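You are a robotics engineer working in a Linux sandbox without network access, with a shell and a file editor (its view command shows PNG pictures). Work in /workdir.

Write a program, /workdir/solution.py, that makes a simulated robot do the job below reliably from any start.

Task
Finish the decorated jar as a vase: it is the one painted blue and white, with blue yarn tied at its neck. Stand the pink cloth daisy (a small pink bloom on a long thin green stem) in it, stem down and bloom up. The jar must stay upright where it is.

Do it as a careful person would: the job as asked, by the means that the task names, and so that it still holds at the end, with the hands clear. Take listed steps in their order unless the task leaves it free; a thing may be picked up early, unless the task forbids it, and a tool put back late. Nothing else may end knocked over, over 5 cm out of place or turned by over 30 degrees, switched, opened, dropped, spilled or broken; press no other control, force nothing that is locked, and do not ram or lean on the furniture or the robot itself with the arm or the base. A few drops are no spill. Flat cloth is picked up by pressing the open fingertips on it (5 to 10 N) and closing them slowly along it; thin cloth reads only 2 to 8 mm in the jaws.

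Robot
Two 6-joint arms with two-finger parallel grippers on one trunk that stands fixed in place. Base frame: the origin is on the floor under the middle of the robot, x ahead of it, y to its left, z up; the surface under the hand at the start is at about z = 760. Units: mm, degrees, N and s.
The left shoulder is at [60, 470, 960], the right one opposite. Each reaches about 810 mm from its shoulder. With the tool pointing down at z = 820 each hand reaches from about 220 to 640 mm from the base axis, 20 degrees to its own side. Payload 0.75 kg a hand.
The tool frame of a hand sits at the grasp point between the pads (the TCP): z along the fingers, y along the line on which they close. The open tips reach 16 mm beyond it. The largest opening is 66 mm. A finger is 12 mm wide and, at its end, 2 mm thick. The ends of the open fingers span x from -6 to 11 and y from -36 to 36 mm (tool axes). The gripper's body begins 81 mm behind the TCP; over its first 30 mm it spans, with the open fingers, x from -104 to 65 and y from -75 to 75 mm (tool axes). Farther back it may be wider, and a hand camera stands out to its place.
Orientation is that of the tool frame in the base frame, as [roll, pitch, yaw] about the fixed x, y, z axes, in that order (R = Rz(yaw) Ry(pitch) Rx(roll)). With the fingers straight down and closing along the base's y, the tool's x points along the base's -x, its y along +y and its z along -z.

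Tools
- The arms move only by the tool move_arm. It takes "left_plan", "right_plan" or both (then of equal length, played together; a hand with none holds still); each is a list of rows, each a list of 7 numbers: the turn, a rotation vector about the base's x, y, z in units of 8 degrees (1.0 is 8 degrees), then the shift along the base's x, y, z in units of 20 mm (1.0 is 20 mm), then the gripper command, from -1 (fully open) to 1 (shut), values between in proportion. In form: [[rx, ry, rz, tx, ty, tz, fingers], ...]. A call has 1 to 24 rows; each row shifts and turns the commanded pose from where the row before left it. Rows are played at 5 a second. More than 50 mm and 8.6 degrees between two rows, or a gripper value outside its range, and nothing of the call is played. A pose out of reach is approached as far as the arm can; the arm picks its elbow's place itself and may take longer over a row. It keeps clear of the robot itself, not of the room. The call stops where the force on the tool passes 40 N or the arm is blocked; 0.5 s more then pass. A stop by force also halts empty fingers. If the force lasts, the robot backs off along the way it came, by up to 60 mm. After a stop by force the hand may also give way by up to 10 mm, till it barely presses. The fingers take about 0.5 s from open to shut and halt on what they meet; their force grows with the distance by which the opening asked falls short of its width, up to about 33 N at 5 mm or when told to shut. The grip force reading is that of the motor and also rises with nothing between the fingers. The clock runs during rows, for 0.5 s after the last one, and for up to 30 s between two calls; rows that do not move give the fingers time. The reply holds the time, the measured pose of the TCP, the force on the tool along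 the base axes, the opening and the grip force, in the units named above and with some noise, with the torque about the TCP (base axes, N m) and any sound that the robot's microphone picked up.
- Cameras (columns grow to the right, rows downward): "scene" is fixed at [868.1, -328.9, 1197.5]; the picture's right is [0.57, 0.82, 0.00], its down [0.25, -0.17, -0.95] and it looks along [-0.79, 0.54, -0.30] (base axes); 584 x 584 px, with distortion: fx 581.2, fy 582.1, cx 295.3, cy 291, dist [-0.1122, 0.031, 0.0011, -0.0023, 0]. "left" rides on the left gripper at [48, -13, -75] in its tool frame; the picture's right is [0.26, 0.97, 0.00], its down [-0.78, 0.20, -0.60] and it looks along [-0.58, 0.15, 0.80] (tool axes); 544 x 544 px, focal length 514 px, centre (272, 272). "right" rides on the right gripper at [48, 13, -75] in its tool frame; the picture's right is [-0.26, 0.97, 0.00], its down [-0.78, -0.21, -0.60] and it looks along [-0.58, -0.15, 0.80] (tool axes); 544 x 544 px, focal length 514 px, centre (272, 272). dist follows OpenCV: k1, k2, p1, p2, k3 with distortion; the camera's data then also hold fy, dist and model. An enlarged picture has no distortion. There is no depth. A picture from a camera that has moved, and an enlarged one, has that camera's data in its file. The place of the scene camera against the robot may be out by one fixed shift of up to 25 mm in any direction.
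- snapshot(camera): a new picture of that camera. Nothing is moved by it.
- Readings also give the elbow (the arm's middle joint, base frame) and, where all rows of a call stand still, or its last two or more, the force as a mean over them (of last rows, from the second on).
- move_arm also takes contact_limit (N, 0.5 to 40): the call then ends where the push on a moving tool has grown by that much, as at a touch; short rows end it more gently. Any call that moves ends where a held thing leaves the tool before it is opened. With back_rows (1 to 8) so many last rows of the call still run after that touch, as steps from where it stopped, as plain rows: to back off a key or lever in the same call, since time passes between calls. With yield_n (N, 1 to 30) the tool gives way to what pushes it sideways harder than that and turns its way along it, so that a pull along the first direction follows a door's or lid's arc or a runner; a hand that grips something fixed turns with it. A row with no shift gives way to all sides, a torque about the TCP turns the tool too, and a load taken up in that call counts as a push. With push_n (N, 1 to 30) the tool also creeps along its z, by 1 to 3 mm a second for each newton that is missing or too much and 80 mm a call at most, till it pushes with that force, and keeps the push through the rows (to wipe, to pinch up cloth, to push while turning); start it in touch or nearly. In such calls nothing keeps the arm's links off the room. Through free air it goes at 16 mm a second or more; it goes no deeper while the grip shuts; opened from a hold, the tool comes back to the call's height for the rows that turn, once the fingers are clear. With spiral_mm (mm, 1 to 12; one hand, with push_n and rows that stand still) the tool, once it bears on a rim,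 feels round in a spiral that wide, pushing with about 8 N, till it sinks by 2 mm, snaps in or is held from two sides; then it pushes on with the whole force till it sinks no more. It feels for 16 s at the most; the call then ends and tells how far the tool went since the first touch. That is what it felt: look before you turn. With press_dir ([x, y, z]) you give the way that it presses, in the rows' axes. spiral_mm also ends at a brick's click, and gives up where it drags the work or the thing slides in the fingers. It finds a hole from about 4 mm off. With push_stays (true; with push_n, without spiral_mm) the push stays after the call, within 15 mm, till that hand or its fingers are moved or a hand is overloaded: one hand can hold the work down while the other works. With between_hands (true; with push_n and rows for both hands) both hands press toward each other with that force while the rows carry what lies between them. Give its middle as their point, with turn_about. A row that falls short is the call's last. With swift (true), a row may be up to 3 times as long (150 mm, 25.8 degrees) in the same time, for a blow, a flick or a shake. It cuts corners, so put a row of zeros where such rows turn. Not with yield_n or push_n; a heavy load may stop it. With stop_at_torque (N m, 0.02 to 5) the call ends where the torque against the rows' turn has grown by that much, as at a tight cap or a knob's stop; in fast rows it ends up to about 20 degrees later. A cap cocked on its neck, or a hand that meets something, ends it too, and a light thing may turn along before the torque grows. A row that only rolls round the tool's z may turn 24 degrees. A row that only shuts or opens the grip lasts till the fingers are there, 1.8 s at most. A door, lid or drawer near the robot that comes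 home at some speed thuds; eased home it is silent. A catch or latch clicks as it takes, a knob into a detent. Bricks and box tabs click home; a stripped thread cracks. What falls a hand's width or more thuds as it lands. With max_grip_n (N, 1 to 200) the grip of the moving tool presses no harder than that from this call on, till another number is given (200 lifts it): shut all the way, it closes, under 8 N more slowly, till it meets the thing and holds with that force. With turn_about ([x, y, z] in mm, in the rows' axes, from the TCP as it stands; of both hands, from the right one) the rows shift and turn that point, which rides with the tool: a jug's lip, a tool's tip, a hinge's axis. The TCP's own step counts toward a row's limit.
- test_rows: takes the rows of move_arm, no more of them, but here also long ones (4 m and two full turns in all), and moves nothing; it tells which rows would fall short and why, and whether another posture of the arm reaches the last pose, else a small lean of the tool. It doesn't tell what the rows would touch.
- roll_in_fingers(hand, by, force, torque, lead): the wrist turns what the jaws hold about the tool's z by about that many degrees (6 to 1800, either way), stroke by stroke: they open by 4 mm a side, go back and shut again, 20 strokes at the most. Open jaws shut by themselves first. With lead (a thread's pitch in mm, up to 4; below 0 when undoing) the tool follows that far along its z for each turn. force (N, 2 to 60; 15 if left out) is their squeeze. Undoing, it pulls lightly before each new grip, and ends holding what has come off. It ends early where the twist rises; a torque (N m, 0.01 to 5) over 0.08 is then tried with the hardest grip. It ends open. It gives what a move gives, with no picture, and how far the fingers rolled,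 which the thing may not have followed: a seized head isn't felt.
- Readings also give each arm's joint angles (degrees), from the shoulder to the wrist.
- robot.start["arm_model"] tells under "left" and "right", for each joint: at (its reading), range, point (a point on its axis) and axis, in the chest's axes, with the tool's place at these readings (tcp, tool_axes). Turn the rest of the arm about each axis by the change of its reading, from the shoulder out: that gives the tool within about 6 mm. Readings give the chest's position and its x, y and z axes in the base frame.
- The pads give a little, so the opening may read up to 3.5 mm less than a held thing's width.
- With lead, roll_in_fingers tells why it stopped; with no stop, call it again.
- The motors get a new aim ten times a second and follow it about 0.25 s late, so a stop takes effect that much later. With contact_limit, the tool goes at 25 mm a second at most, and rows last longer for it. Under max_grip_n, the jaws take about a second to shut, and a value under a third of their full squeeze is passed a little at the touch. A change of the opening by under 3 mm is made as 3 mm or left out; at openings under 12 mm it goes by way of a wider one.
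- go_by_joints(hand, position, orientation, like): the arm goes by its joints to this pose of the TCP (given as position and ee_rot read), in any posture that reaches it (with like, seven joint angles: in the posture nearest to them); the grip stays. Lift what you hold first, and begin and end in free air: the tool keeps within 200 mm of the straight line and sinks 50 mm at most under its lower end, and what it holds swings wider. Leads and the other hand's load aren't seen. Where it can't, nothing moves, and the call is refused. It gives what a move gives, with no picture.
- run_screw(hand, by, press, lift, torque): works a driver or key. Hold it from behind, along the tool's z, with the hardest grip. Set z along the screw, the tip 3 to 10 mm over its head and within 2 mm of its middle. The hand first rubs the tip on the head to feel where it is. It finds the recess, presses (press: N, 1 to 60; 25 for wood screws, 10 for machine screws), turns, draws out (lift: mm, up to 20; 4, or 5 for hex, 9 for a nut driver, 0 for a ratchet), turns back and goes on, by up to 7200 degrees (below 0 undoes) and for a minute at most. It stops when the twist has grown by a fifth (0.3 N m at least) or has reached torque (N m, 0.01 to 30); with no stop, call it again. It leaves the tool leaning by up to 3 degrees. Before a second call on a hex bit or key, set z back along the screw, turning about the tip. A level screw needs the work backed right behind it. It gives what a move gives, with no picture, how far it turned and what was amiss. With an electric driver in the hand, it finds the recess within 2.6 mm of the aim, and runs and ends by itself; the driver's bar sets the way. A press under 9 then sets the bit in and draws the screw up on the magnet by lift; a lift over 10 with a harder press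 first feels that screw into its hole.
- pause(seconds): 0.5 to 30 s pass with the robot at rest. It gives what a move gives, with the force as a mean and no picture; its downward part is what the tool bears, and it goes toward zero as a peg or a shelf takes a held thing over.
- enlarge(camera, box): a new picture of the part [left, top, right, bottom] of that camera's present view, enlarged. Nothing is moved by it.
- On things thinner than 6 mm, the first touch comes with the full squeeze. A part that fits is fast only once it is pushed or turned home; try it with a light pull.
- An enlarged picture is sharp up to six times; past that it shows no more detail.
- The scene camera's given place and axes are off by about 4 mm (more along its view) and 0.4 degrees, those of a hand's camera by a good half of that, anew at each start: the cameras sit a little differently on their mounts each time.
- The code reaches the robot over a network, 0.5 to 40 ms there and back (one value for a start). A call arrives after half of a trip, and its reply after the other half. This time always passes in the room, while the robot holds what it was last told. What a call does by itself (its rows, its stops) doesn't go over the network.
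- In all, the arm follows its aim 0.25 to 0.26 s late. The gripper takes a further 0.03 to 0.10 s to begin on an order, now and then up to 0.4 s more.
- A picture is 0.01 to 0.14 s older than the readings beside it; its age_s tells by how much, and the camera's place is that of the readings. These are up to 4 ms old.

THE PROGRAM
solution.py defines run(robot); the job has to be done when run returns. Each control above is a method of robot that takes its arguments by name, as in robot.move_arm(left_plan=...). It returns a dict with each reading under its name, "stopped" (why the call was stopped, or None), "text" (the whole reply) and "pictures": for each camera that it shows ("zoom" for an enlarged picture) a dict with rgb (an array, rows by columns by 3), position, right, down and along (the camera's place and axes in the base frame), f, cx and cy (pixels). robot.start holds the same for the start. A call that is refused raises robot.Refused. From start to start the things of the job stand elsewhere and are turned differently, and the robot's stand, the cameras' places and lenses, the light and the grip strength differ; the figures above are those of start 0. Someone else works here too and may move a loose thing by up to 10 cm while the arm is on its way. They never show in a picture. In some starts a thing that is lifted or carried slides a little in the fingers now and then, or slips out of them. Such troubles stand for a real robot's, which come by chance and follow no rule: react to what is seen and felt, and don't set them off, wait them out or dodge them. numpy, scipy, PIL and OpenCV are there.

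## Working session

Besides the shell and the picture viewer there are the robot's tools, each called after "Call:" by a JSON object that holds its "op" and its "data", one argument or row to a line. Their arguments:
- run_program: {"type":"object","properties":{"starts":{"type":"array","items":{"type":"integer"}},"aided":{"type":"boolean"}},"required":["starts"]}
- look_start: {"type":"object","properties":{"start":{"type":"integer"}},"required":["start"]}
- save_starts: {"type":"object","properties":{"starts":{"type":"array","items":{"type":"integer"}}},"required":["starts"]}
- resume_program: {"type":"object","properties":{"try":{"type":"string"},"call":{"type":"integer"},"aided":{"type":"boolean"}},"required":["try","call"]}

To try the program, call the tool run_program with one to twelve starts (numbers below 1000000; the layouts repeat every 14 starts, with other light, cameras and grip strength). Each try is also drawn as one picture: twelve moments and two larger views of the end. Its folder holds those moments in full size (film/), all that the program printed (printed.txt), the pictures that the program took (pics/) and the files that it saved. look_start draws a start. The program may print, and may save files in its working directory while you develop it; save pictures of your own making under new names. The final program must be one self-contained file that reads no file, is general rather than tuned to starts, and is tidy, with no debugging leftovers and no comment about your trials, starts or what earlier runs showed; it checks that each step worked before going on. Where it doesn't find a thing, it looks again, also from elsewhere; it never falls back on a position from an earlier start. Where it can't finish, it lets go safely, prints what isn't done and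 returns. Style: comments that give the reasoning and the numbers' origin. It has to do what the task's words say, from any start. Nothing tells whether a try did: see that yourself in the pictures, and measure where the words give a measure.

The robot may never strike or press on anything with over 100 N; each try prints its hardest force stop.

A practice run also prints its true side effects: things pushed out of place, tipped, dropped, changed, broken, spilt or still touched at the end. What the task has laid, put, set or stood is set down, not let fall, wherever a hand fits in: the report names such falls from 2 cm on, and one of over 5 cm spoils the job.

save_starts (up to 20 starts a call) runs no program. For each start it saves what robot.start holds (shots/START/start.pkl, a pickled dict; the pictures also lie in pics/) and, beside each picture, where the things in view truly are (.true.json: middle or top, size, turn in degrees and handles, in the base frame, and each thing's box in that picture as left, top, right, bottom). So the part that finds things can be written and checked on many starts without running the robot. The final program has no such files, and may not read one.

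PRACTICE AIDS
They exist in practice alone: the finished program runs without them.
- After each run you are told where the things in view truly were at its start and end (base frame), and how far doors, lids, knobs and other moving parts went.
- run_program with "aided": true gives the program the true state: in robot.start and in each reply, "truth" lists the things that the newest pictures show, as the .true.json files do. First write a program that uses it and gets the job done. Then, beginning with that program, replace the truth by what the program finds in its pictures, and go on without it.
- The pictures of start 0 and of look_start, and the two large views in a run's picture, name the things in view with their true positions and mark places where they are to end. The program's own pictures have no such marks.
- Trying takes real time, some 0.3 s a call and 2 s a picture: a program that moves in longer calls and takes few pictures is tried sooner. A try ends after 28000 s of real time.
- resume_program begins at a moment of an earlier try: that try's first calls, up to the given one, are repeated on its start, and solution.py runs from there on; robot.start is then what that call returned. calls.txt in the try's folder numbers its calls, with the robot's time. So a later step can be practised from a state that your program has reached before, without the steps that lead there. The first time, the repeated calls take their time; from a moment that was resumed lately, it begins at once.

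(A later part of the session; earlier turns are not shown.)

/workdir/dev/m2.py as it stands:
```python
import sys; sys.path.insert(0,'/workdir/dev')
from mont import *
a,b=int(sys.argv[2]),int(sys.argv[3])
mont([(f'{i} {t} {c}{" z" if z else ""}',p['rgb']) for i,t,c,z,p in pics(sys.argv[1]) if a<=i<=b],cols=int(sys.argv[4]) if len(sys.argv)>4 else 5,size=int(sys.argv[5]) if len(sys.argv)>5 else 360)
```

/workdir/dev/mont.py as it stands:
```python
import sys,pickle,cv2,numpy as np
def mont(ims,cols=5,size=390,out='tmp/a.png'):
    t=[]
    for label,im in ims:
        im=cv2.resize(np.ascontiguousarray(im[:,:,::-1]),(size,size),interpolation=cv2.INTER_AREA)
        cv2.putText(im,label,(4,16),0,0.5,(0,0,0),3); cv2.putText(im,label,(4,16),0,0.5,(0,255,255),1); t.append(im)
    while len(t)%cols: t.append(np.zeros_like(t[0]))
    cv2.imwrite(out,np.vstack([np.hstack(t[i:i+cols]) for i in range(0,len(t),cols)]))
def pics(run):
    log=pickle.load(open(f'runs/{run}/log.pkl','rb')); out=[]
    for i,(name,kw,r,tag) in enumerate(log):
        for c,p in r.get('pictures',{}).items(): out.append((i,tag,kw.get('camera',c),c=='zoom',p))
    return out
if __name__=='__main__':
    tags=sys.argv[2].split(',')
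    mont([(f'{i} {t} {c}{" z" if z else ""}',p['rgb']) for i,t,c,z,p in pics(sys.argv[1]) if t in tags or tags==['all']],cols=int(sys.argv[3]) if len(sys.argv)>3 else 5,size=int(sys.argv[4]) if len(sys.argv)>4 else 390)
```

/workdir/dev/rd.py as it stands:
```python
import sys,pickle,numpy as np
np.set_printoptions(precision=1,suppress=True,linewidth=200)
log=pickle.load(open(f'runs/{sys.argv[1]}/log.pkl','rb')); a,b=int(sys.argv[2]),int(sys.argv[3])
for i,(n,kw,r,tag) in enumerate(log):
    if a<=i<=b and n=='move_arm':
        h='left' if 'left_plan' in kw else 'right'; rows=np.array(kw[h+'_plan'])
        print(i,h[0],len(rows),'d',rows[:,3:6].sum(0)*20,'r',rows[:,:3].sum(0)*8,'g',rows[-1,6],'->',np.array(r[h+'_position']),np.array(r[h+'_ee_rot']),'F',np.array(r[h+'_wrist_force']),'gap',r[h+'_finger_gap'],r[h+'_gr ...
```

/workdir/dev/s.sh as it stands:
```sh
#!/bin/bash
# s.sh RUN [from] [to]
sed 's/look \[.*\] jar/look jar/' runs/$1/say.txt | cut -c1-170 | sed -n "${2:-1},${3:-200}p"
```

View /workdir/tmp/a.png

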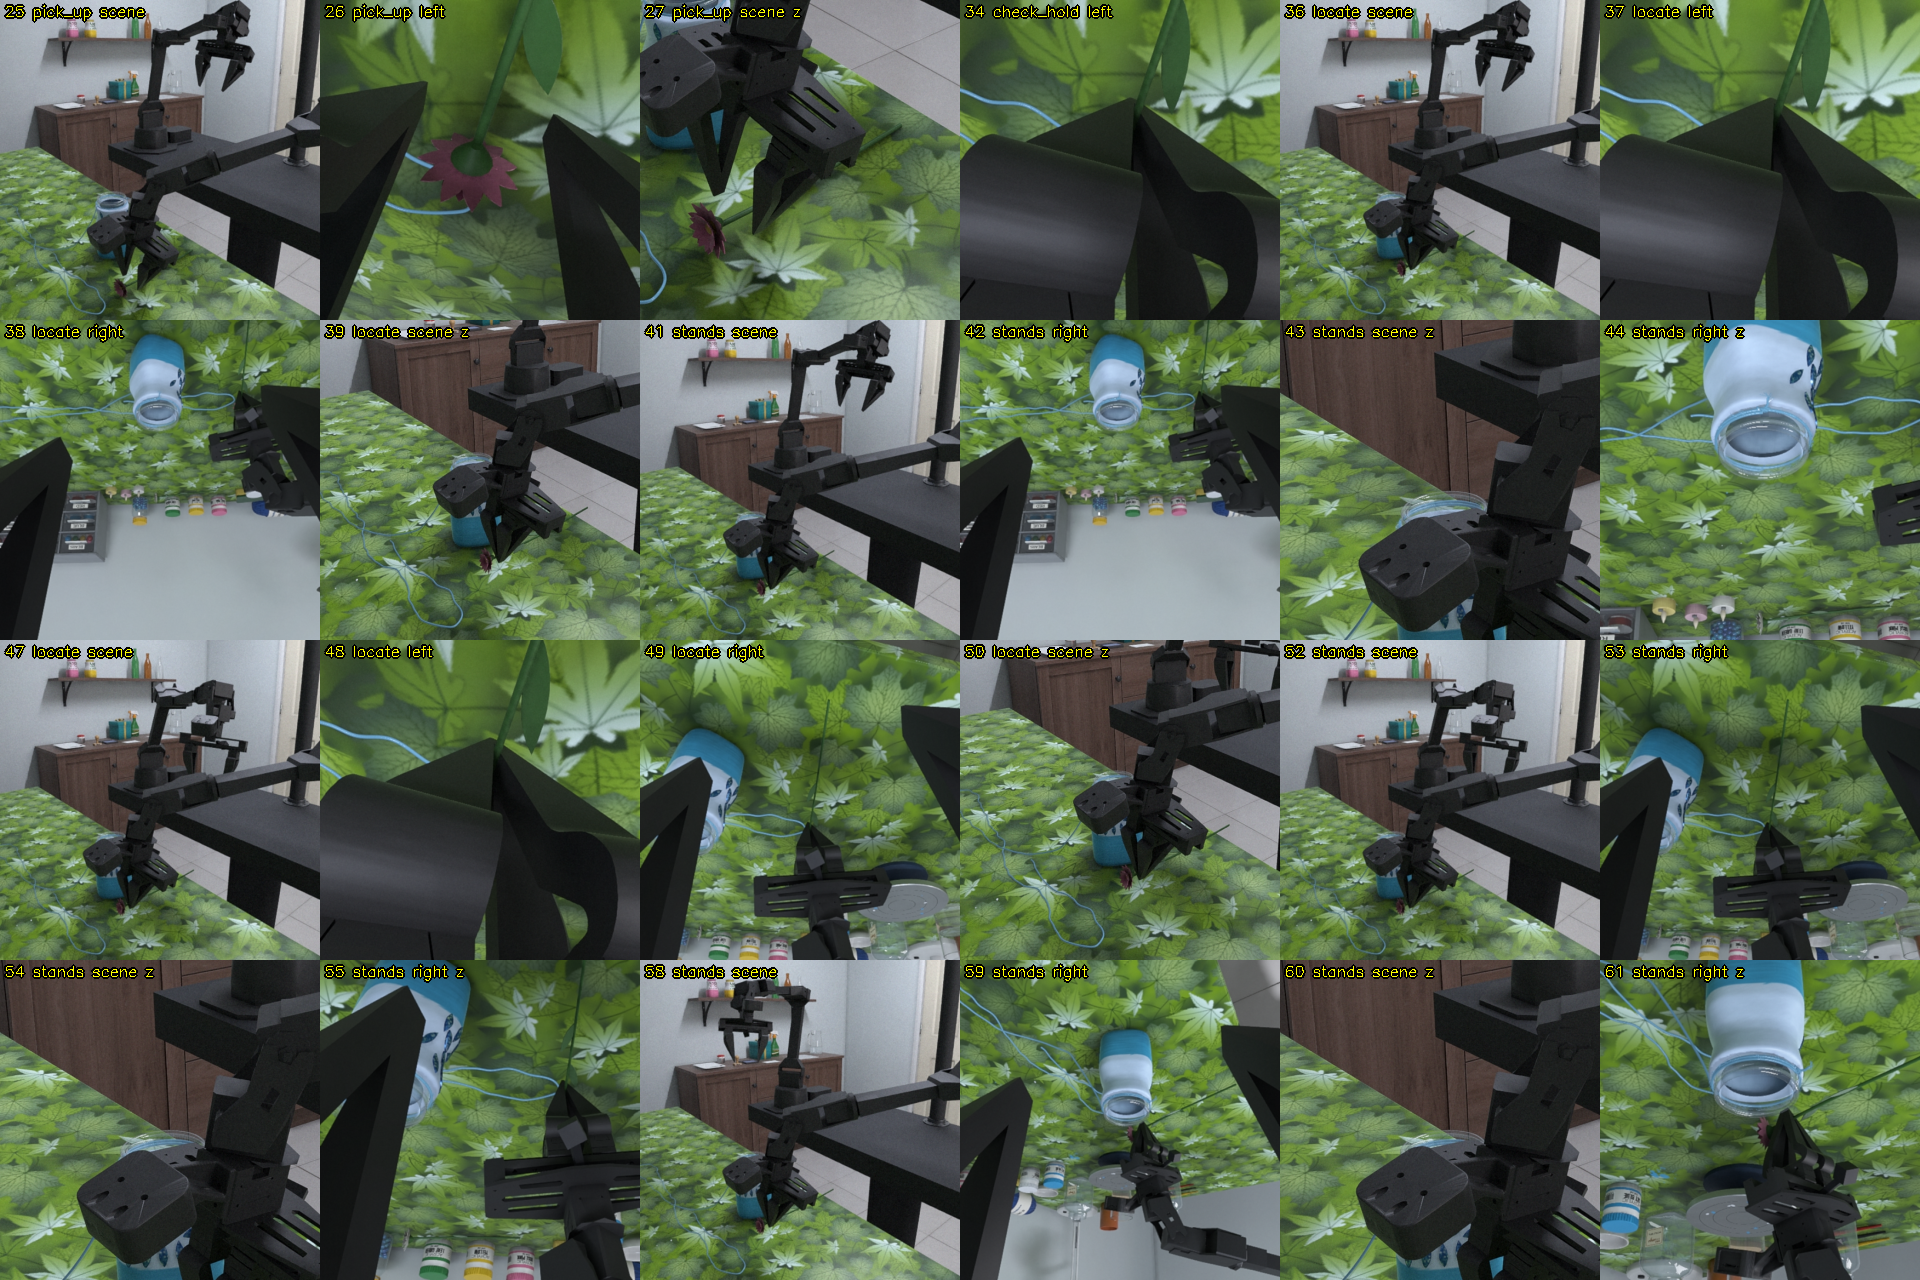

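```bash
cd /workdir && dev/s.sh 006_start16 17 48; python dev/m2.py 006_start16 28 60 6 320; cp tmp/a.png tmp/b.png; dev/s.sh 006_start40 1 44;  python dev/m2.py 006_start40 10 46 6 320
```

```text
[28 30s]    lying: spread 12 bloom 0.71 moved [ 1.2 -0.   0.4] height [16.5  1.7] 
[36 40s] down [ 0.2 -0.8 -0.7] 
[37 42s] gap 1.4 
[39 44s] hold: gap 1.4 seen 16.5 pink 0.001 
[42 45s] look jar [  19.9 -932.2  760. ] 
[44 50s] hold: gap 0.0 seen 16.0 pink 0.0 
[49 52s] look jar [  17.2 -933.7  760. ] 
[49 52s]    trace scene 34 of 160 
[49 52s]    trace left 143 of 160 
[50 52s] hold: gap 0.0 seen 16.2 pink 0.0 
[51 52s] hold: gap 0.0 seen 15.4 pink 0.0 
[54 53s] look jar [  19.8 -932.6  760. ] 
[56 54s] hold: gap 0.0 seen 15.5 pink 0.0 
[61 55s] look jar [  17.9 -933.2  760. ] 
[61 55s]    trace scene 34 of 160 
[61 55s]    trace left 144 of 160 
[62 55s] hold: gap 0.0 seen 15.7 pink 0.0 
[63 55s] hold: gap 0.0 seen 15.4 pink 0.0 
[66 57s] look jar [  19.8 -932.4  760. ] 
[68 58s] hold: gap 0.0 seen 15.2 pink 0.0 
[73 59s] look jar [  19.2 -932.3  760. ] 
[73 59s]    trace scene 31 of 160 
[73 59s]    trace left 142 of 160 
[74 59s] hold: gap 0.0 seen 16.0 pink 0.0 
[75 59s] hold: gap 0.0 seen 15.3 pink 0.0 
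[78 61s] look jar [  19.9 -932.5  760. ] 
[80 62s] hold: gap 0.0 seen 15.4 pink 0.0 
[85 63s] look jar [  18.7 -932.7  760. ] 
[85 63s]    trace scene 30 of 160 
[85 63s]    trace left 144 of 160 
[86 63s] hold: gap 0.0 seen 15.4 pink 0.0 
[87 63s] hold: gap 0.0 seen 15.2 pink 0.0 
[4 2s] look jar [469.4 -86.4 760. ] 
[5 2s]    daisy? scene [269.9  98.5 781. ] 143 0.51 
[6 2s]    daisy? right [ 870.  -593.9  781. ] 2 0.37 
[6 2s] plan 24 left (-1, 0, 0) [ 57.4  25.1  95.1  -0.1  59.8 -98.9] (280, ([[  43.4,   33.5,   60.1,   86.4,   36.5,  -89.2],        [  43.4,   40.9,   73.5,  112.9,   4
[6 2s] aim right 43 [ 81.6 -13.1  96.2 -23.2  86.6  51. ] 
[15 16s] look jar [467.7 -86.5 760. ] 
[15 16s]    trace scene 156 of 189 
[15 16s]    trace right 43 of 116 
[15 16s]    lying: spread 26 bloom 0.54 moved [-3.3  5.1 -3.1] height [15.5  3.1] 
[21 22s] look jar [467.1 -86.8 760. ] 
[21 22s]    trace scene 142 of 189 
[21 22s]    trace left 9 of 39 
[21 22s]    lying: spread 0 bloom 0.52 moved [-0.1 -0.8  0. ] height [15.5  3.1] 
[29 27s] look jar [467.2 -86.7 760. ] 
[29 27s]    trace scene 137 of 189 
[29 27s]    lying: spread 0 bloom 0.5 moved [ 1.1 -1.6 -0.1] height [15.4  3.1] 
[35 34s] down [-0.9  1.4 -1.4] 
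[36 37s] gap 0.0 
[38 39s] hold: gap 0.0 seen 10.9 pink 0.004 
[41 40s] look jar [468.8 -85.3 760. ] 
[44 48s] hold: gap 0.0 seen 0.0 pink 0.0 
[48 49s] look jar [468.6 -85.5 760. ] 
[49 49s]    daisy? scene [270.9  97.8 781. ] 146 0.59 
[49 49s] plan 23 left (-1, 0, 0) [ 57.3  25.   95.2  -0.1  59.7 -98.2] (280, ([[  43.4,   33.2,   60.6,   86.7,   36.5,  -89.6],        [  43.4,   40.7,   73.9,  113.1,  
[50 52s] aim right 42 [ 81.8 -12.9  96.  -23.2  86.6  51.2] 
[59 61s] look jar [467.8 -86.3 760. ] 
[59 61s]    trace scene 145 of 189 
[59 61s]    trace left 4 of 39 
[59 61s]    trace right 39 of 116 
[59 61s]    lying: spread 25 bloom 0.62 moved [-3.4  5.3 -2.8] height [15.8  3.4] 
[67 67s] look jar [467.2 -86.6 760. ] 
[67 67s]    trace scene 137 of 189 
[67 67s]    trace left 4 of 39 
[67 67s]    lying: spread 0 bloom 0.36 moved [ 3.5 -6.2 -0.2] height [15.6  3.4] 
[73 71s] look jar [467.5 -86.7 760. ] 
[73 71s]    trace scene 139 of 189 
[73 71s]    trace left 1 of 44 
[73 71s]    lying: spread 0 bloom 0.48 moved [ 0.1  0.  -0. ] height [15.6  3.4] 
[77 78s] down [ 0.9 -1.1 -2.8] 
[78 80s] gap 0.7 
[80 82s] hold: gap 0.7 seen 12.3 pink 0.004 
[83 83s] look jar [468.5 -85.4 760. ] 
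[86 90s] hold: gap 0.7 seen 0.0 pink 0.0 
[90 91s] look jar [468.7 -84.8 760. ] 
```

View /workdir/tmp/b.png

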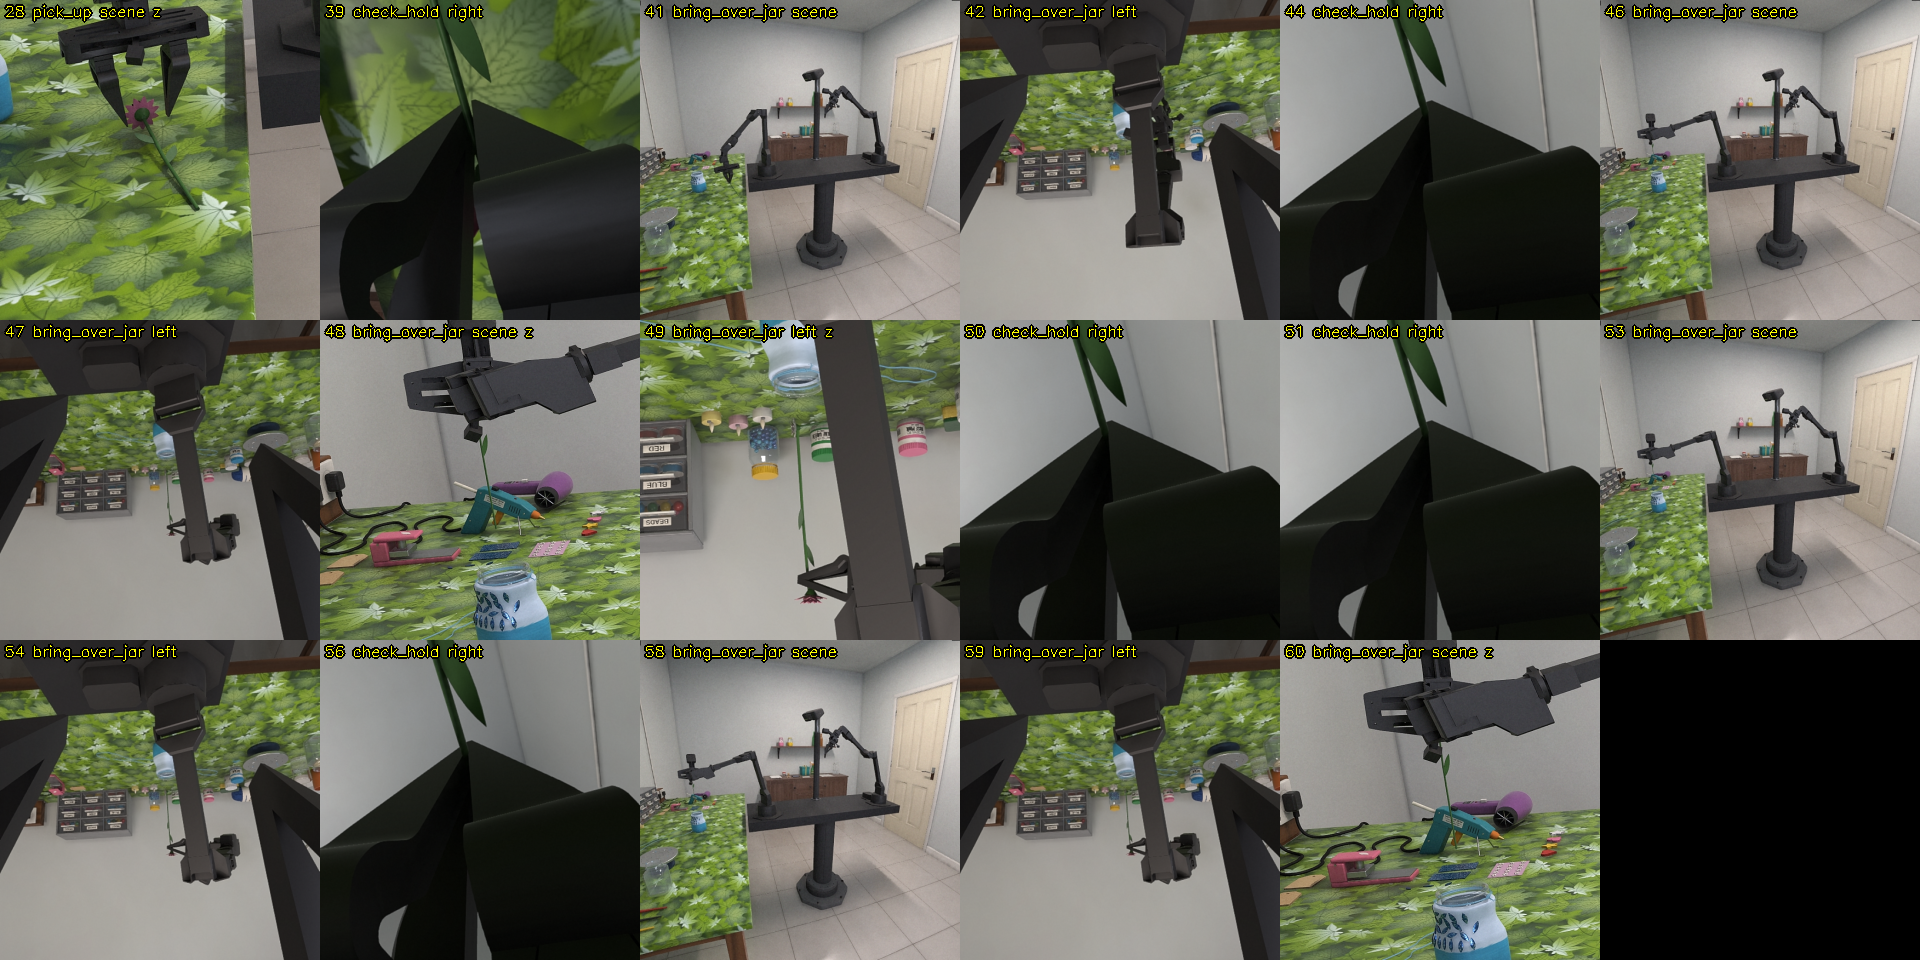

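View /workdir/tmp/a.png

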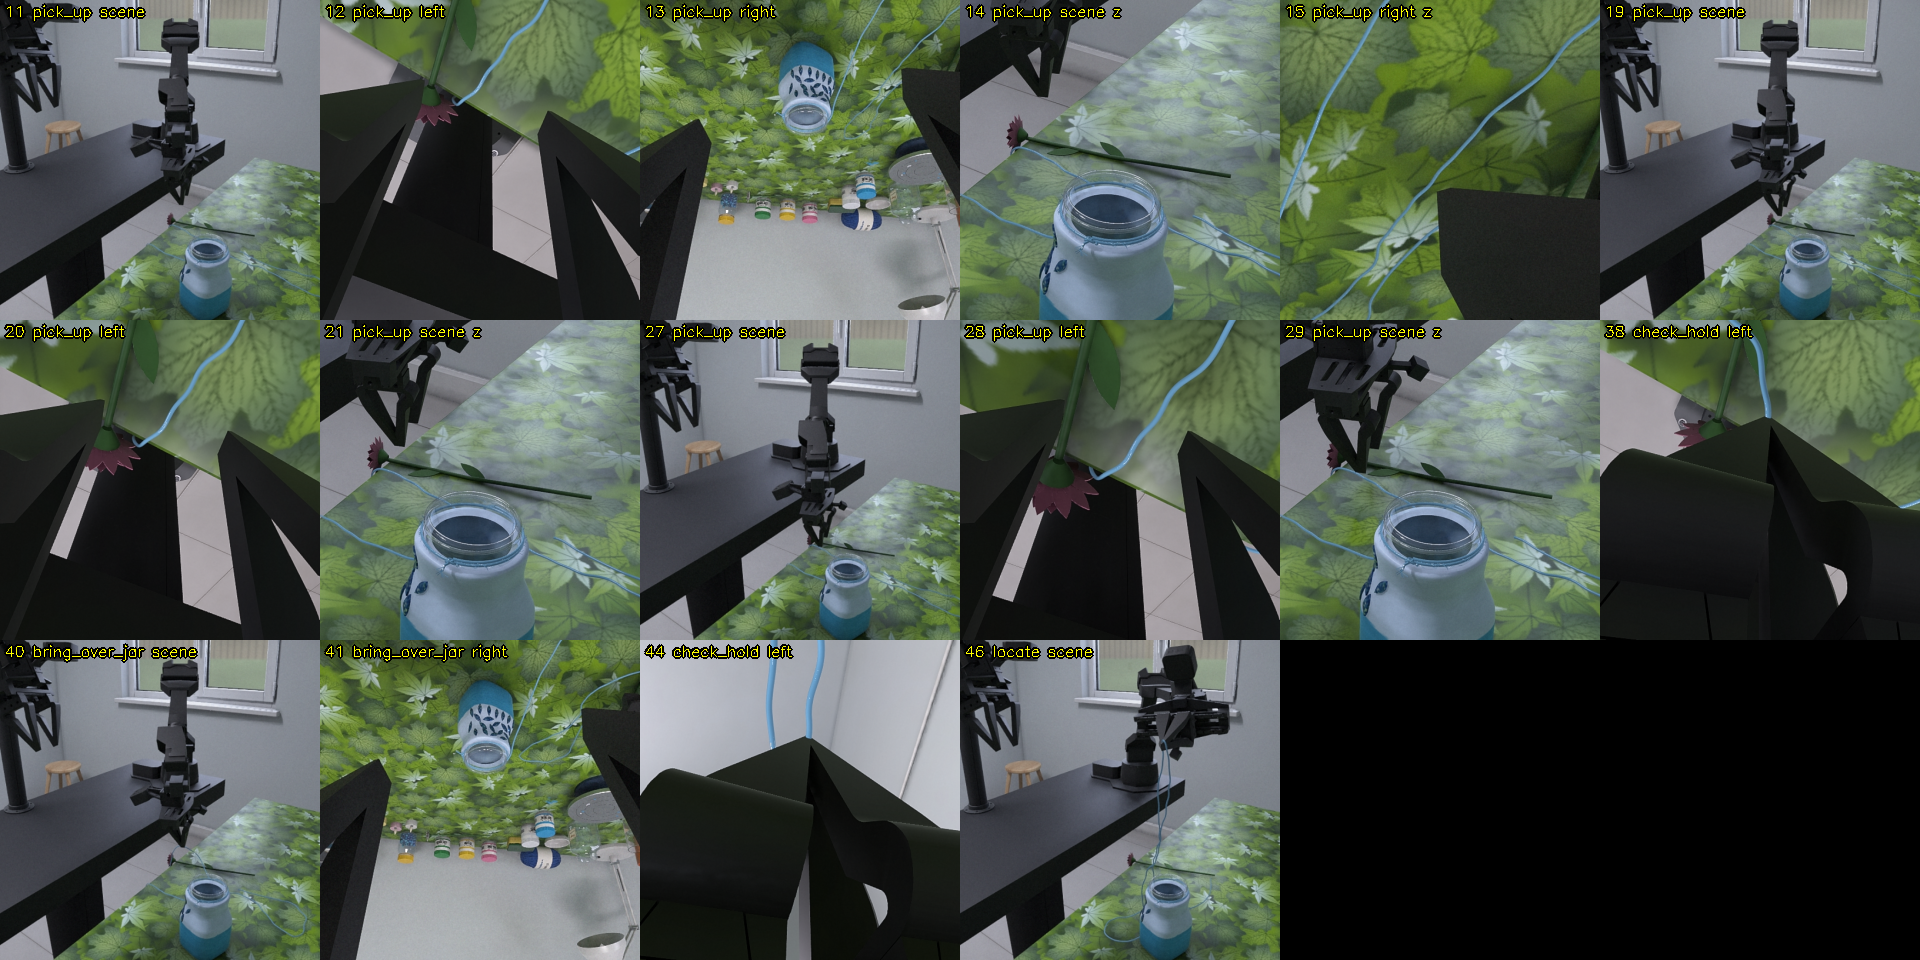

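```bash
cd /workdir && dev/s.sh 006_start18 15 90 | grep -v trace; python dev/rd.py 006_start18 28 112 | cut -c1-200
```

```text
[20 16s]    lying: spread 44 bloom 0.72 moved [-1.4  1.  -0.6] height [15.7  2.2] 
[25 19s] look jar [413.5 -44.9 760. ] 
[25 19s]    lying: spread 43 bloom 0.76 moved [-1.1 -0.1  0.3] height [16.   1.7] 
[28 24s] down [-1.2  0.7  0.6] 
[29 26s] gap 1.4 
[31 28s] hold: gap 1.4 seen 8.3 pink 0.009 
[34 29s] look jar [411.9 -42.9 760. ] 
[35 33s] STOPPED stopped in row 13 (left hand): the held thing left the tool; the commanded pose is now the measured one 
[36 33s] hold: gap 0.0 seen 4.5 pink 0.001 
[40 34s] look jar [411.9 -42.9 760. ] 
[41 34s]    daisy? scene [552.8  40.3 781. ] 139 0.86 
[42 34s]    daisy? left [ 560.9 -657.2  781. ] 0 0.17 
[43 34s]    daisy? left [ 560.7 -772.1  781. ] 3 0.35 
[44 34s]    daisy? right [562.8  49.7 781. ] 105 0.28 
[44 34s] plan 56 left (-1, -20, 0) [42.1 48.6 55.  -3.6 56.8 10.3] (340, ([[  69.8,   28.2,   83.2, -122.4,   60.9,  125.5],        [  69.8,   41.6,   88.4, -129.1,   71.
[45 37s] aim right 42 [ 92.7  -5.4  88.4 -24.7  91.2  61. ] 
[53 42s] look jar [413.  -40.2 760. ] 
[53 42s]    lying: spread 2 bloom 0.87 moved [0.1 0.9 0.2] height [18.6  2.6] 
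[61 49s] look jar [414.1 -43.2 760. ] 
[61 49s]    lying: spread 40 bloom 0.86 moved [-0.2 -1.9  0.9] height [19.6  2.9] 
[67 53s] look jar [414.2 -43.3 760. ] 
[67 53s]    lying: spread 38 bloom 0.87 moved [ 0.   0.4 -0.2] height [19.4  3. ] 
[72 60s] down [ 0.6 -1.2 -0.2] 
[73 63s] gap 1.9 
[75 65s] hold: gap 1.9 seen 19.4 pink 0.008 
[78 66s] look jar [411.9 -42.  760. ] 
[81 73s] hold: gap 1.9 seen 8.1 pink 0.007 
[86 74s] look jar [413.4 -43.  760. ] 
[86 74s]    held: spread 82 bloom 0.54 tip [ 11.8 -26.2 215.6] moved [[-21.5  -8.1   8.8]  [ -2.6 -18.8  10.3]] tilt 7.2 gap 1.9 
[95 96s] STOPPED stopped in row 5 (left hand): the force on the tool passed its limit at 40 N (the readings are from after the stop); the commanded pose is now the measur
[97 98s] hold: gap 0.0 seen 8.7 pink 0.006 
[100 99s] look jar [411.9 -42.1 760. ] 
[115 118s] look jar [411.8 -41.8 760. ] 
[116 118s]    daisy? scene [319.8 121.4 781. ] 128 0.32 
[116 118s]    daisy? left [313.3 119.5 781. ] 35 0.47 
[117 118s]    daisy? right [319.2 122.2 781. ] 38 0.88 
[117 118s] plan 9 left (-1, 0, 0) [  50.2   25.    95.2   -0.1   59.7 -107.4] (260, ([[  38.6,   29.1,   67.6,   88. ,   61.1,  -94.9],        [  38.6,   37.4,   80.1,   
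[117 118s] aim right 42 [ 92.7  -5.2  88.2 -24.7  91.2  61.1] 
[125 123s] look jar [413.4 -42.4 760. ] 
[125 123s]    lying: spread 56 bloom 0.8 moved [-0.7  3.3 -1. ] height [17.7  1.9] 
[133 130s] look jar [413.8 -43.1 760. ] 
[133 130s]    lying: spread 58 bloom 0.64 moved [-0.6  0.  -1.3] height [16.3  1.5] 
[139 134s] look jar [414.  -43.3 760. ] 
[139 134s]    lying: spread 60 bloom 0.62 moved [-0.5  1.   0.4] height [16.7  0.8] 
[142 139s] down [-0.6  1.1 -0.6] 
[143 142s] gap 0.0 
[145 144s] hold: gap 0.0 seen 23.3 pink 0.006 
[148 145s] look jar [411.9 -42.3 760. ] 
[151 152s] hold: gap 0.0 seen 19.6 pink 0.004 
[155 153s] look jar [412.  -42.9 760. ] 
[155 153s]    held: spread 84 bloom 0.49 tip [ -3.6  -2.7 206.2] moved [[-12.8  -4.4  -5.7]  [ -9.3   0.   -5.5]] tilt 3.1 gap 0.0 
[157 155s] hold: gap 0.0 seen 19.8 pink 0.003 
[162 156s] look jar [413.3 -43.3 760. ] 
[162 156s]    held: spread 87 bloom 0.61 tip [ -2.3   2.3 157.9] moved [[-0.9 -2.8 -2.1]  [-1.6  1.4 -2. ]] tilt 1.2 gap 0.0 
[164 158s] hold: gap 0.0 seen 20.1 pink 0.002 
28 l 3 d [ -0.5  -0.4 -15.1] r [-0.2  0.1 -0.1] g 0.4 -> [469.  199.5 787.6] [-177.5   -0.2  145.6] F [ 0.8 -0.3  4.8] gap 20.0 0.1 
29 l 6 d [0. 0. 0.] r [0. 0. 0.] g 1.0 -> [468.2 198.7 786.8] [-177.3   -0.2  145.2] F [-6.5  3.2  4.8] gap 1.4 16.2 
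30 l 7 d [ 2.   0.1 70.2] r [-0.1 -0.2  0.1] g 1.0 -> [464.9 201.7 835.1] [-177.1   -2.6  145. ] F [-3.1  0.9 -8.6] gap 1.4 15.5 
35 l 16 d [ -20.6 -183.3  303.3] r [-56.4 -31.  -35. ] g 1.0 -> [ 483.3   55.1 1051.9] [-161.4   40.5  125.5] F [-2.6  1.2 -1.1] gap 0.0 25.4 stopped in row 13 (left hand): the held thing left the too
45 l 6 d [0. 0. 0.] r [0. 0. 0.] g -1.0 -> [ 483.3   55.1 1051.8] [-161.4   40.5  125.5] F [ 1.9 -0.6  1.6] gap 65.9 0.0 
46 r 2 d [1.7 1.9 0.6] r [ 0.4 -0.3 -0.5] g -1.0 -> [ 125.7 -121.4 1120.3] [-173.1   24.2 -148.4] F [-0.9 -5.4 -3. ] gap 65.9 0.1 
47 l 11 d [  45.9    4.5 -195.9] r [27.3  2.9 29.2] g -0.3 -> [524.5  64.2 860.6] [179.4  19.8 145.9] F [-12.1  13.3   1.9] gap 42.9 0.1 
54 l 4 d [  4.1  -0.1 -28.8] r [-1.6  2.  -0.8] g -0.3 -> [527.1  63.6 830.5] [-178.3   18.9  145.8] F [-18.3  15.4   2.8] gap 42.9 0.2 
55 l 2 d [ 1.9 -0.9  1.7] r [-0.5 -0.3  0.3] g -0.3 -> [530.4  61.6 832.6] [-178.1   19.7  146. ] F [-20.5  17.5   1. ] gap 42.9 0.0 
56 l 2 d [-1.4  1.1 -0.4] r [0.1 0.3 0.2] g -0.3 -> [530.6  61.5 832.7] [-178.    19.7  146.1] F [1.  0.3 3.1] gap 42.9 0.1 
57 l 2 d [-1.6  1.2 -0.5] r [0.2 0.2 0.1] g -0.3 -> [528.7  63.7 827.7] [-178.1   19.3  146.4] F [ 9.9 -7.5  1.5] gap 42.9 0.2 
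62 l 4 d [  0.4  -2.9 -22.5] r [-0.2 -0.3 -0.5] g -0.3 -> [531.6  60.8 814.7] [-178.    20.4  146.3] F [ 3.4 -3.9  5.2] gap 42.9 0.0 
63 l 3 d [-2.7  0.1 -9.8] r [ 0.5  0.6 -0.3] g -0.3 -> [528.9  61.4 804.8] [-178.1   19.7  146. ] F [ 1.6 -1.2  4.1] gap 42.9 0.0 
68 l 2 d [0.2 0.1 0.6] r [0.1 0.  0.1] g -0.3 -> [528.1  61.8 803.9] [-178.1   19.4  146. ] F [-5.9  6.7  2.9] gap 42.9 0.1 
69 l 6 d [0. 0. 0.] r [0. 0. 0.] g 0.4 -> [526.1  62.1 801. ] [-178.2   18.7  146. ] F [-15.2  13.    2.1] gap 20.0 0.0 
70 l 3 d [  2.7  -0.4 -12. ] r [-0.5 -0.7  0. ] g 0.4 -> [529.3  59.  793.2] [-177.9   20.   146.1] F [0.  0.  3.9] gap 20.0 0.1 
71 l 2 d [-0.5  2.7 -4.2] r [0.4 0.2 0. ] g 0.4 -> [529.4  60.2 790. ] [-178.    19.9  146. ] F [ 4.2 -5.1  4.8] gap 20.0 0.0 
72 l 2 d [-0.6  1.5 -1. ] r [0.3 0.2 0.1] g 0.4 -> [529.4  60.5 788.8] [-178.2   20.   146. ] F [ 3.8 -4.2  4. ] gap 20.0 1.0 
73 l 6 d [0. 0. 0.] r [0. 0. 0.] g 1.0 -> [528.8  62.4 786.8] [-178.3   19.6  145.8] F [ 8.1 -6.8  6.1] gap 1.9 17.3 
74 l 8 d [ 0.  -0.7 72.2] r [-0.1  0.1  0.2] g 1.0 -> [524.9  66.9 829.2] [-178.8   16.5  146.1] F [-2.3  2.9 -7.3] gap 1.9 16.8 
79 l 13 d [ -7.8   4.8 200.7] r [  3.3 -46.9  20.2] g 1.0 -> [ 525.9   62.6 1035.9] [148.4  55.6 147.6] F [ 13.9 -18.9   0.5] gap 1.9 16.3 
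80 l 13 d [-112.4 -111.1  107.9] r [-19.9 -43.4 -22.3] g 1.0 -> [ 414.8  -51.2 1148.6] [  5.9  73.6 -14.7] F [  6.4 -17.2  -0.6] gap 1.9 16.2 
87 l 17 d [ 60.  107.1 -57.4] r [43.6 20.2 23.2] g 1.0 -> [ 472.2   53.5 1092.4] [105.   46.4 100. ] F [  9.2 -17.3  -1.1] gap 1.6 15.9 
88 l 16 d [ -59.2   76.1 -184.3] r [ 52.5  70.9 -37.8] g 1.0 -> [410.5 136.7 930.5] [166.5 -10.1  68.8] F [-0.7 -0.1  4.1] gap 1.6 16.4 
89 l 16 d [-58.6 -17.7 -61.2] r [-11.9  29.1 -36.4] g 1.0 -> [352.4 120.9 867.9] [-179.7   15.8   30.9] F [-2.8  2.1  2.6] gap 1.6 16.3 
90 l 9 d [  4.3  -6.7 -77.8] r [ 0.4 -1.7 -1.8] g 1.0 -> [356.6 116.8 792.1] [179.9  14.7  29.1] F [-1.3  4.1  6.7] gap 1.6 16.1 
91 l 2 d [ 0.1 -2.6 -2. ] r [ 0.2 -0.6 -0.1] g 1.0 -> [357.8 117.5 789.1] [-180.    14.2   29. ] F [-7.9 11.9  7.7] gap 1.6 15.9 
92 l 2 d [-1.1 -3.3  1. ] r [-0.2 -0.2  0.1] g 1.0 -> [358.  116.1 789.5] [179.8  13.9  29.3] F [-1.4  8.2  9.1] gap 1.6 16.2 
93 l 2 d [-1.3 -1.9  0.6] r [-0.1  0.2 -0.3] g 1.0 -> [358.1 114.8 789.6] [179.6  13.8  29.2] F [0.5 6.5 8.4] gap 1.9 16.8 
94 l 4 d [ -1.4  -0.6 -14.5] r [-0.   0.4 -0.2] g 1.0 -> [361.5 107.5 790.2] [177.9  13.8  29.1] F [-4.3  9.7 20.4] gap 2.7 16.9 
95 l 5 d [ -4.8   6.7 -15.1] r [ 1.4  1.2 -0.5] g 1.0 -> [358.4 109.4 781.1] [178.8  14.   28.3] F [ 7.3 -5.8  2.8] gap 0.3 6.6 stopped in row 5 (left hand): the force on the tool passed its limit at 
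96 l 7 d [-1.7  4.8 64. ] r [0.8 0.6 0.5] g 1.0 -> [353.2 116.4 831.3] [-178.8   14.9   29.1] F [-2.7  0.6 -8.9] gap 0.0 30.2 
101 l 2 d [ 1.2 -1.  12.8] r [-0.8 -1.2  0.2] g 1.0 -> [356.9 114.7 846.3] [179.8  14.1  29.2] F [ 7.9 -6.  -6.1] gap 0.0 29.9 
102 l 7 d [ -1.7   0.5 -56.2] r [-0.   0.  -0.2] g 1.0 -> [360.4 112.2 808.8] [177.5  13.2  28.7] F [ 4.1 -3.4  5.3] gap 0.0 29.3 
103 l 3 d [ -5.2   3.  -18.7] r [ 1.5  1.9 -0.2] g 1.0 -> [353.5 116.2 787.9] [-180.    14.2   29. ] F [-7.2  7.7  2.4] gap 0.0 29.1 
104 l 2 d [ 1.7 -1.   2.2] r [-0.2 -0.2  0.1] g 1.0 -> [352.4 116.6 787.9] [-179.7   14.4   29.1] F [-7.9  7.9  1.9] gap 0.0 29.2 
105 l 2 d [ 2.8 -1.4  2.2] r [-0.3 -0.5  0. ] g 1.0 -> [353.8 115.5 789. ] [-180.    14.4   29. ] F [-9.9 11.6  1.9] gap 0.0 28.8 
106 l 4 d [  1.4  -0.3 -13.9] r [-0.1 -0.4  0.1] g 1.0 -> [355.9 114.2 781. ] [179.6  14.   28.9] F [-12.1  12.8   8.4] gap 0.0 28.5 
107 l 3 d [-0.7  1.  -5.9] r [0.1 0.2 0.1] g 1.0 -> [356.2 114.  780.9] [179.5  14.   28.9] F [-3.8  3.9 18.3] gap 0.0 28.3 
108 l 3 d [-1.   1.2 -5.8] r [0.2 0.2 0. ] g 1.0 -> [356.3 114.  780.8] [179.2  13.9  28.9] F [ 0.2  2.3 25.7] gap 0.0 28.6 
109 l 3 d [-1.1  1.2 -5.7] r [ 0.4  0.5 -0. ] g 1.0 -> [356.4 114.  780.8] [179.1  14.   28.9] F [-7.   9.5 29.6] gap 0.0 28.6 
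110 l 6 d [0. 0. 0.] r [0. 0. 0.] g -0.3 -> [355.4 115.3 781.5] [179.6  14.1  28.9] F [-3.4  4.5  1.4] gap 42.7 0.0 
111 l 7 d [-0.2 -0.1 63.6] r [0.1 0.1 0.1] g -0.3 -> [350.3 121.4 807.2] [-177.6   14.9   29.7] F [-1.3  1.9 -8. ] gap 42.7 0.1 
```

View /workdir/runs/006_start18/film.png

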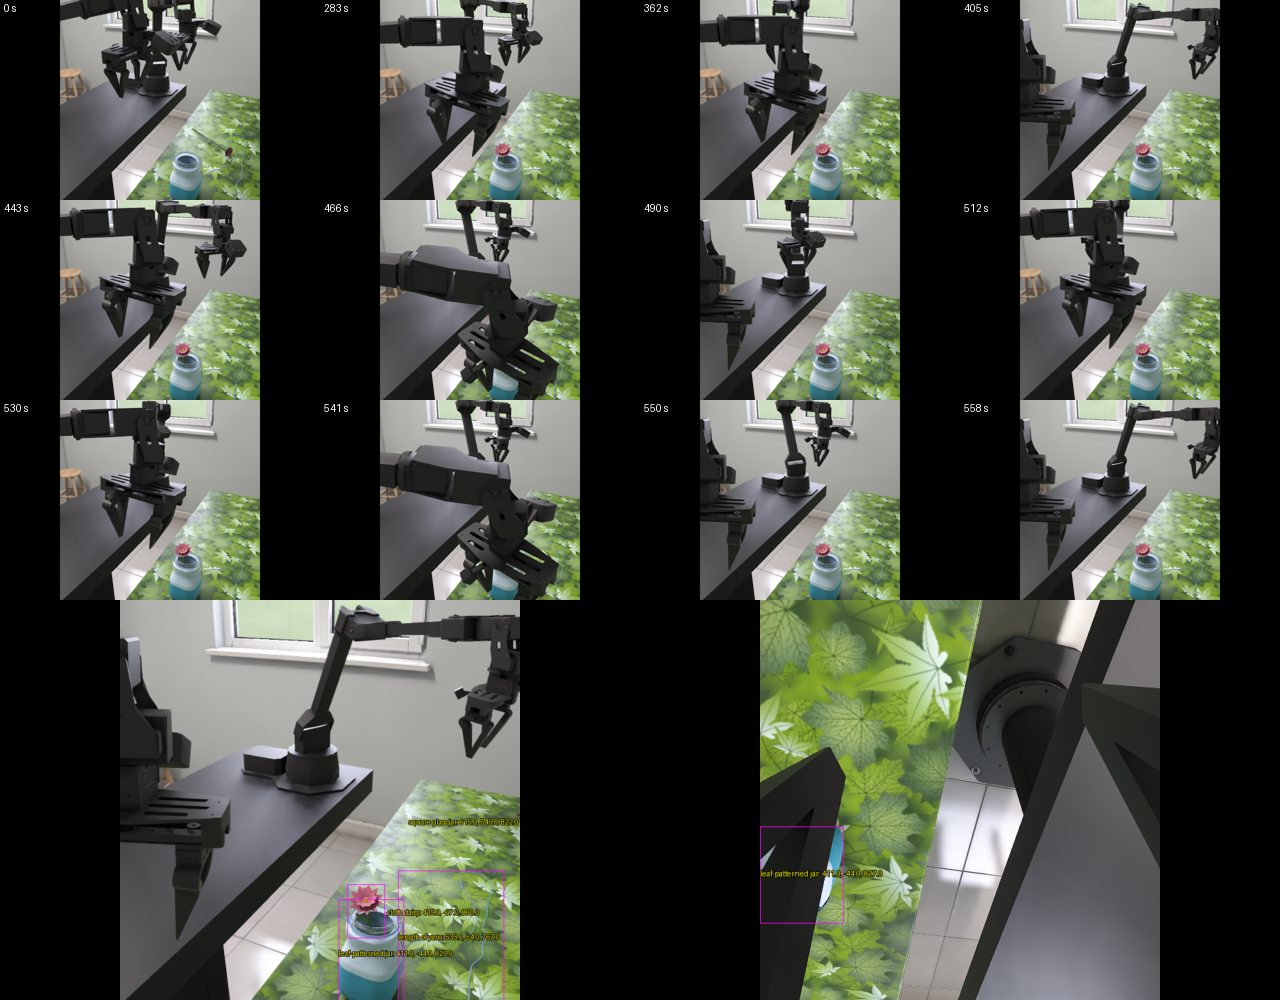

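```bash
cd /workdir && python dev/rd.py 006_start8 28 34 | cut -c1-160; sed -n 28,36p runs/006_start8/calls.txt | cut -c1-150; cp solution.py dev/last_full.py; cat > solution.py <<'E'
def run(robot):
    def g(mm,n=6,dz=0,**k):
        r=robot.move_arm(left_plan=n*[[0,0,0,0,0,dz,1-mm/33]],**k)
        print('ask',mm,'dz',dz*20*n,'gap',r['left_finger_gap'],'force',r['left_grasp_force'],'z',r['left_position'][2],r['stopped'] or '')
    for mm in (2,1.5,1.0,0.5,0.2):
        g(mm); g(mm,2); g(20)
    g(20,4,0.6)
    print('empty')
    for mm in (2,1.5,1.0,0.5,0.2):
        g(mm); g(mm,2); g(20)
    g(20,4,-0.6)
    g(1.0); g(1.0,4,0.6); g(1.0,4,0.6)
    r=robot.pause(seconds=2); print(r['left_finger_gap'],r['left_grasp_force'])
    g(1.0,4,-0.6);g(1.0,4,-0.6)
E
```

```text
28 l 2 d [ 1.3 -0.6  2.6] r [-0.2 -0.2  0.4] g -0.3 -> [538.6  95.1 798.1] [-167.6    6.5 -169.1] F [-11.7   9.6   1.8] gap 43.0 0.0 
29 l 6 d [0. 0. 0.] r [0. 0. 0.] g 0.4 -> [539.4  94.5 798.3] [-167.3    6.7 -169. ] F [ 0.4 -1.1  1.6] gap 20.0 0.0 
30 l 3 d [ -0.2   0.5 -13.8] r [ 0.2  0.1 -0. ] g 0.4 -> [540.9  93.4 791.3] [-167.     7.1 -168.9] F [-4.3  3.2  4. ] gap 20.0 0.1 
31 l 2 d [-1.7  1.6 -6.8] r [ 0.4  0.5 -0.1] g 0.4 -> [538.7  95.1 783.5] [-167.6    6.6 -169. ] F [-13.3   9.8   1.6] gap 20.0 0.0 
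32 l 6 d [0. 0. 0.] r [0. 0. 0.] g 1.0 -> [538.7  95.2 783.1] [-167.6    6.5 -169. ] F [-5.2  3.8  3.1] gap 0.0 19.3 
33 l 7 d [ 0.5 -0.2 71.4] r [-0.  -0.2 -0.1] g 1.0 -> [536.1  97.  827. ] [-169.4    4.7 -169.3] F [-3.   3.4 -8.2] gap 0.0 18.9 
28 22.1 s move_arm
29 24.0 s move_arm
30 25.2 s move_arm
31 26.1 s move_arm
32 28.4 s move_arm
33 30.4 s move_arm
34 30.4 s snapshot
35 31.4 s pause
36 31.4 s snapshot
```

Call:
{"op": "resume_program", "data": {
  "try": "006_start8",
  "call": 31
}}

```text
start 8: the program ran to its end; ended at 86 s after 38 calls; force stops 0; side effects: none; picture: runs/007_start8/film.png
truly, at the start (base frame, mm): cloth daisy middle [459.0, 78.0, 781.0], turned 7.0 degrees; leaf-patterned jar middle [489.0, -51.0, 827.0], turned 152.0 degrees
truly, at the end (base frame, mm): cloth daisy middle [456.0, 100.0, 767.0], turned 3.0 degrees; leaf-patterned jar middle [489.0, -51.0, 827.0], turned 152.0 degrees; length of yarn middle [618.0, -169.0, 768.0]; banding wheel head middle [730.0, 320.0, 814.0], turned to -0.0 degrees (shut 0.0, open 360.0); banding wheel middle [730.0, 320.0, 781.0], turned -90.0 degrees; blue paint pot middle [905.0, 245.0, 790.0], turned -80.0 degrees; blue paint pot lid middle [905.0, 245.0, 818.0], turned -80.0 degrees; square glass jar middle [665.0, 495.0, 822.0], turned -90.0 degrees
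truly, parts that move: banding wheel head turns from 0 (shut) to 360 (open) degrees: -0 at the start, -0 to -0 on the way, -0 at the end
ask 2 dz 0 gap 2.1 force 0.3 z 783.4 stopped in row 2 (left hand): the held thing left the tool; the commanded pose is now the measured one
ask 2 dz 0 gap 2.1 force 0.1 z 783.5 
ask 20 dz 0 gap 20.2 force 0.1 z 782.3 
ask 1.5 dz 0 gap 2.1 force 0.0 z 782.4 
ask 1.5 dz 0 gap 2.1 force 0.1 z 782.5 
ask 20 dz 0 gap 20.2 force 0.0 z 782.5 
ask 1.0 dz 0 gap 0.0 force 22.7 z 782.4 
ask 1.0 dz 0 gap 0.0 force 21.6 z 782.4 
ask 20 dz 0 gap 20.0 force 0.0 z 783.3 
ask 0.5 dz 0 gap 0.0 force 23.3 z 783.3 
ask 0.5 dz 0 gap 0.0 force 23.3 z 783.2 
ask 20 dz 0 gap 20.0 force 0.1 z 783.3 
ask 0.2 dz 0 gap 0.3 force 24.1 z 783.4 
ask 0.2 dz 0 gap 0.3 force 23.5 z 783.3 
ask 20 dz 0 gap 20.3 force 0.0 z 783.4 
ask 20 dz 48.0 gap 20.3 force 0.0 z 810.5 
empty
ask 2 dz 0 gap 2.6 force 0.1 z 812.2 
ask 2 dz 0 gap 2.6 force 0.1 z 812.6 
ask 20 dz 0 gap 19.5 force 0.1 z 813.9 
ask 1.5 dz 0 gap 1.3 force 0.2 z 814.7 
ask 1.5 dz 0 gap 1.3 force 0.1 z 815.0 
ask 20 dz 0 gap 20.3 force 0.2 z 815.8 
ask 1.0 dz 0 gap 0.0 force 17.5 z 816.7 
ask 1.0 dz 0 gap 0.0 force 17.4 z 817.1 
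ask 20 dz 0 gap 20.0 force 0.1 z 817.5 
ask 0.5 dz 0 gap 0.0 force 19.2 z 818.0 
ask 0.5 dz 0 gap 0.0 force 19.0 z 818.3 
ask 20 dz 0 gap 20.0 force 0.1 z 818.7 
ask 0.2 dz 0 gap 0.0 force 18.7 z 819.8 
ask 0.2 dz 0 gap 0.0 force 18.6 z 820.1 
ask 20 dz 0 gap 20.0 force 0.1 z 820.5 
ask 20 dz -48.0 gap 20.0 force 0.1 z 795.1 
ask 1.0 dz 0 gap 0.0 force 18.8 z 792.5 
ask 1.0 dz 48.0 gap 0.0 force 19.4 z 810.8 
ask 1.0 dz 48.0 gap 0.0 force 18.9 z 858.1 
0.0 18.9
ask 1.0 dz -48.0 gap 0.0 force 19.1 z 841.0 
ask 1.0 dz -48.0 gap 0.0 force 19.4 z 794.0
```

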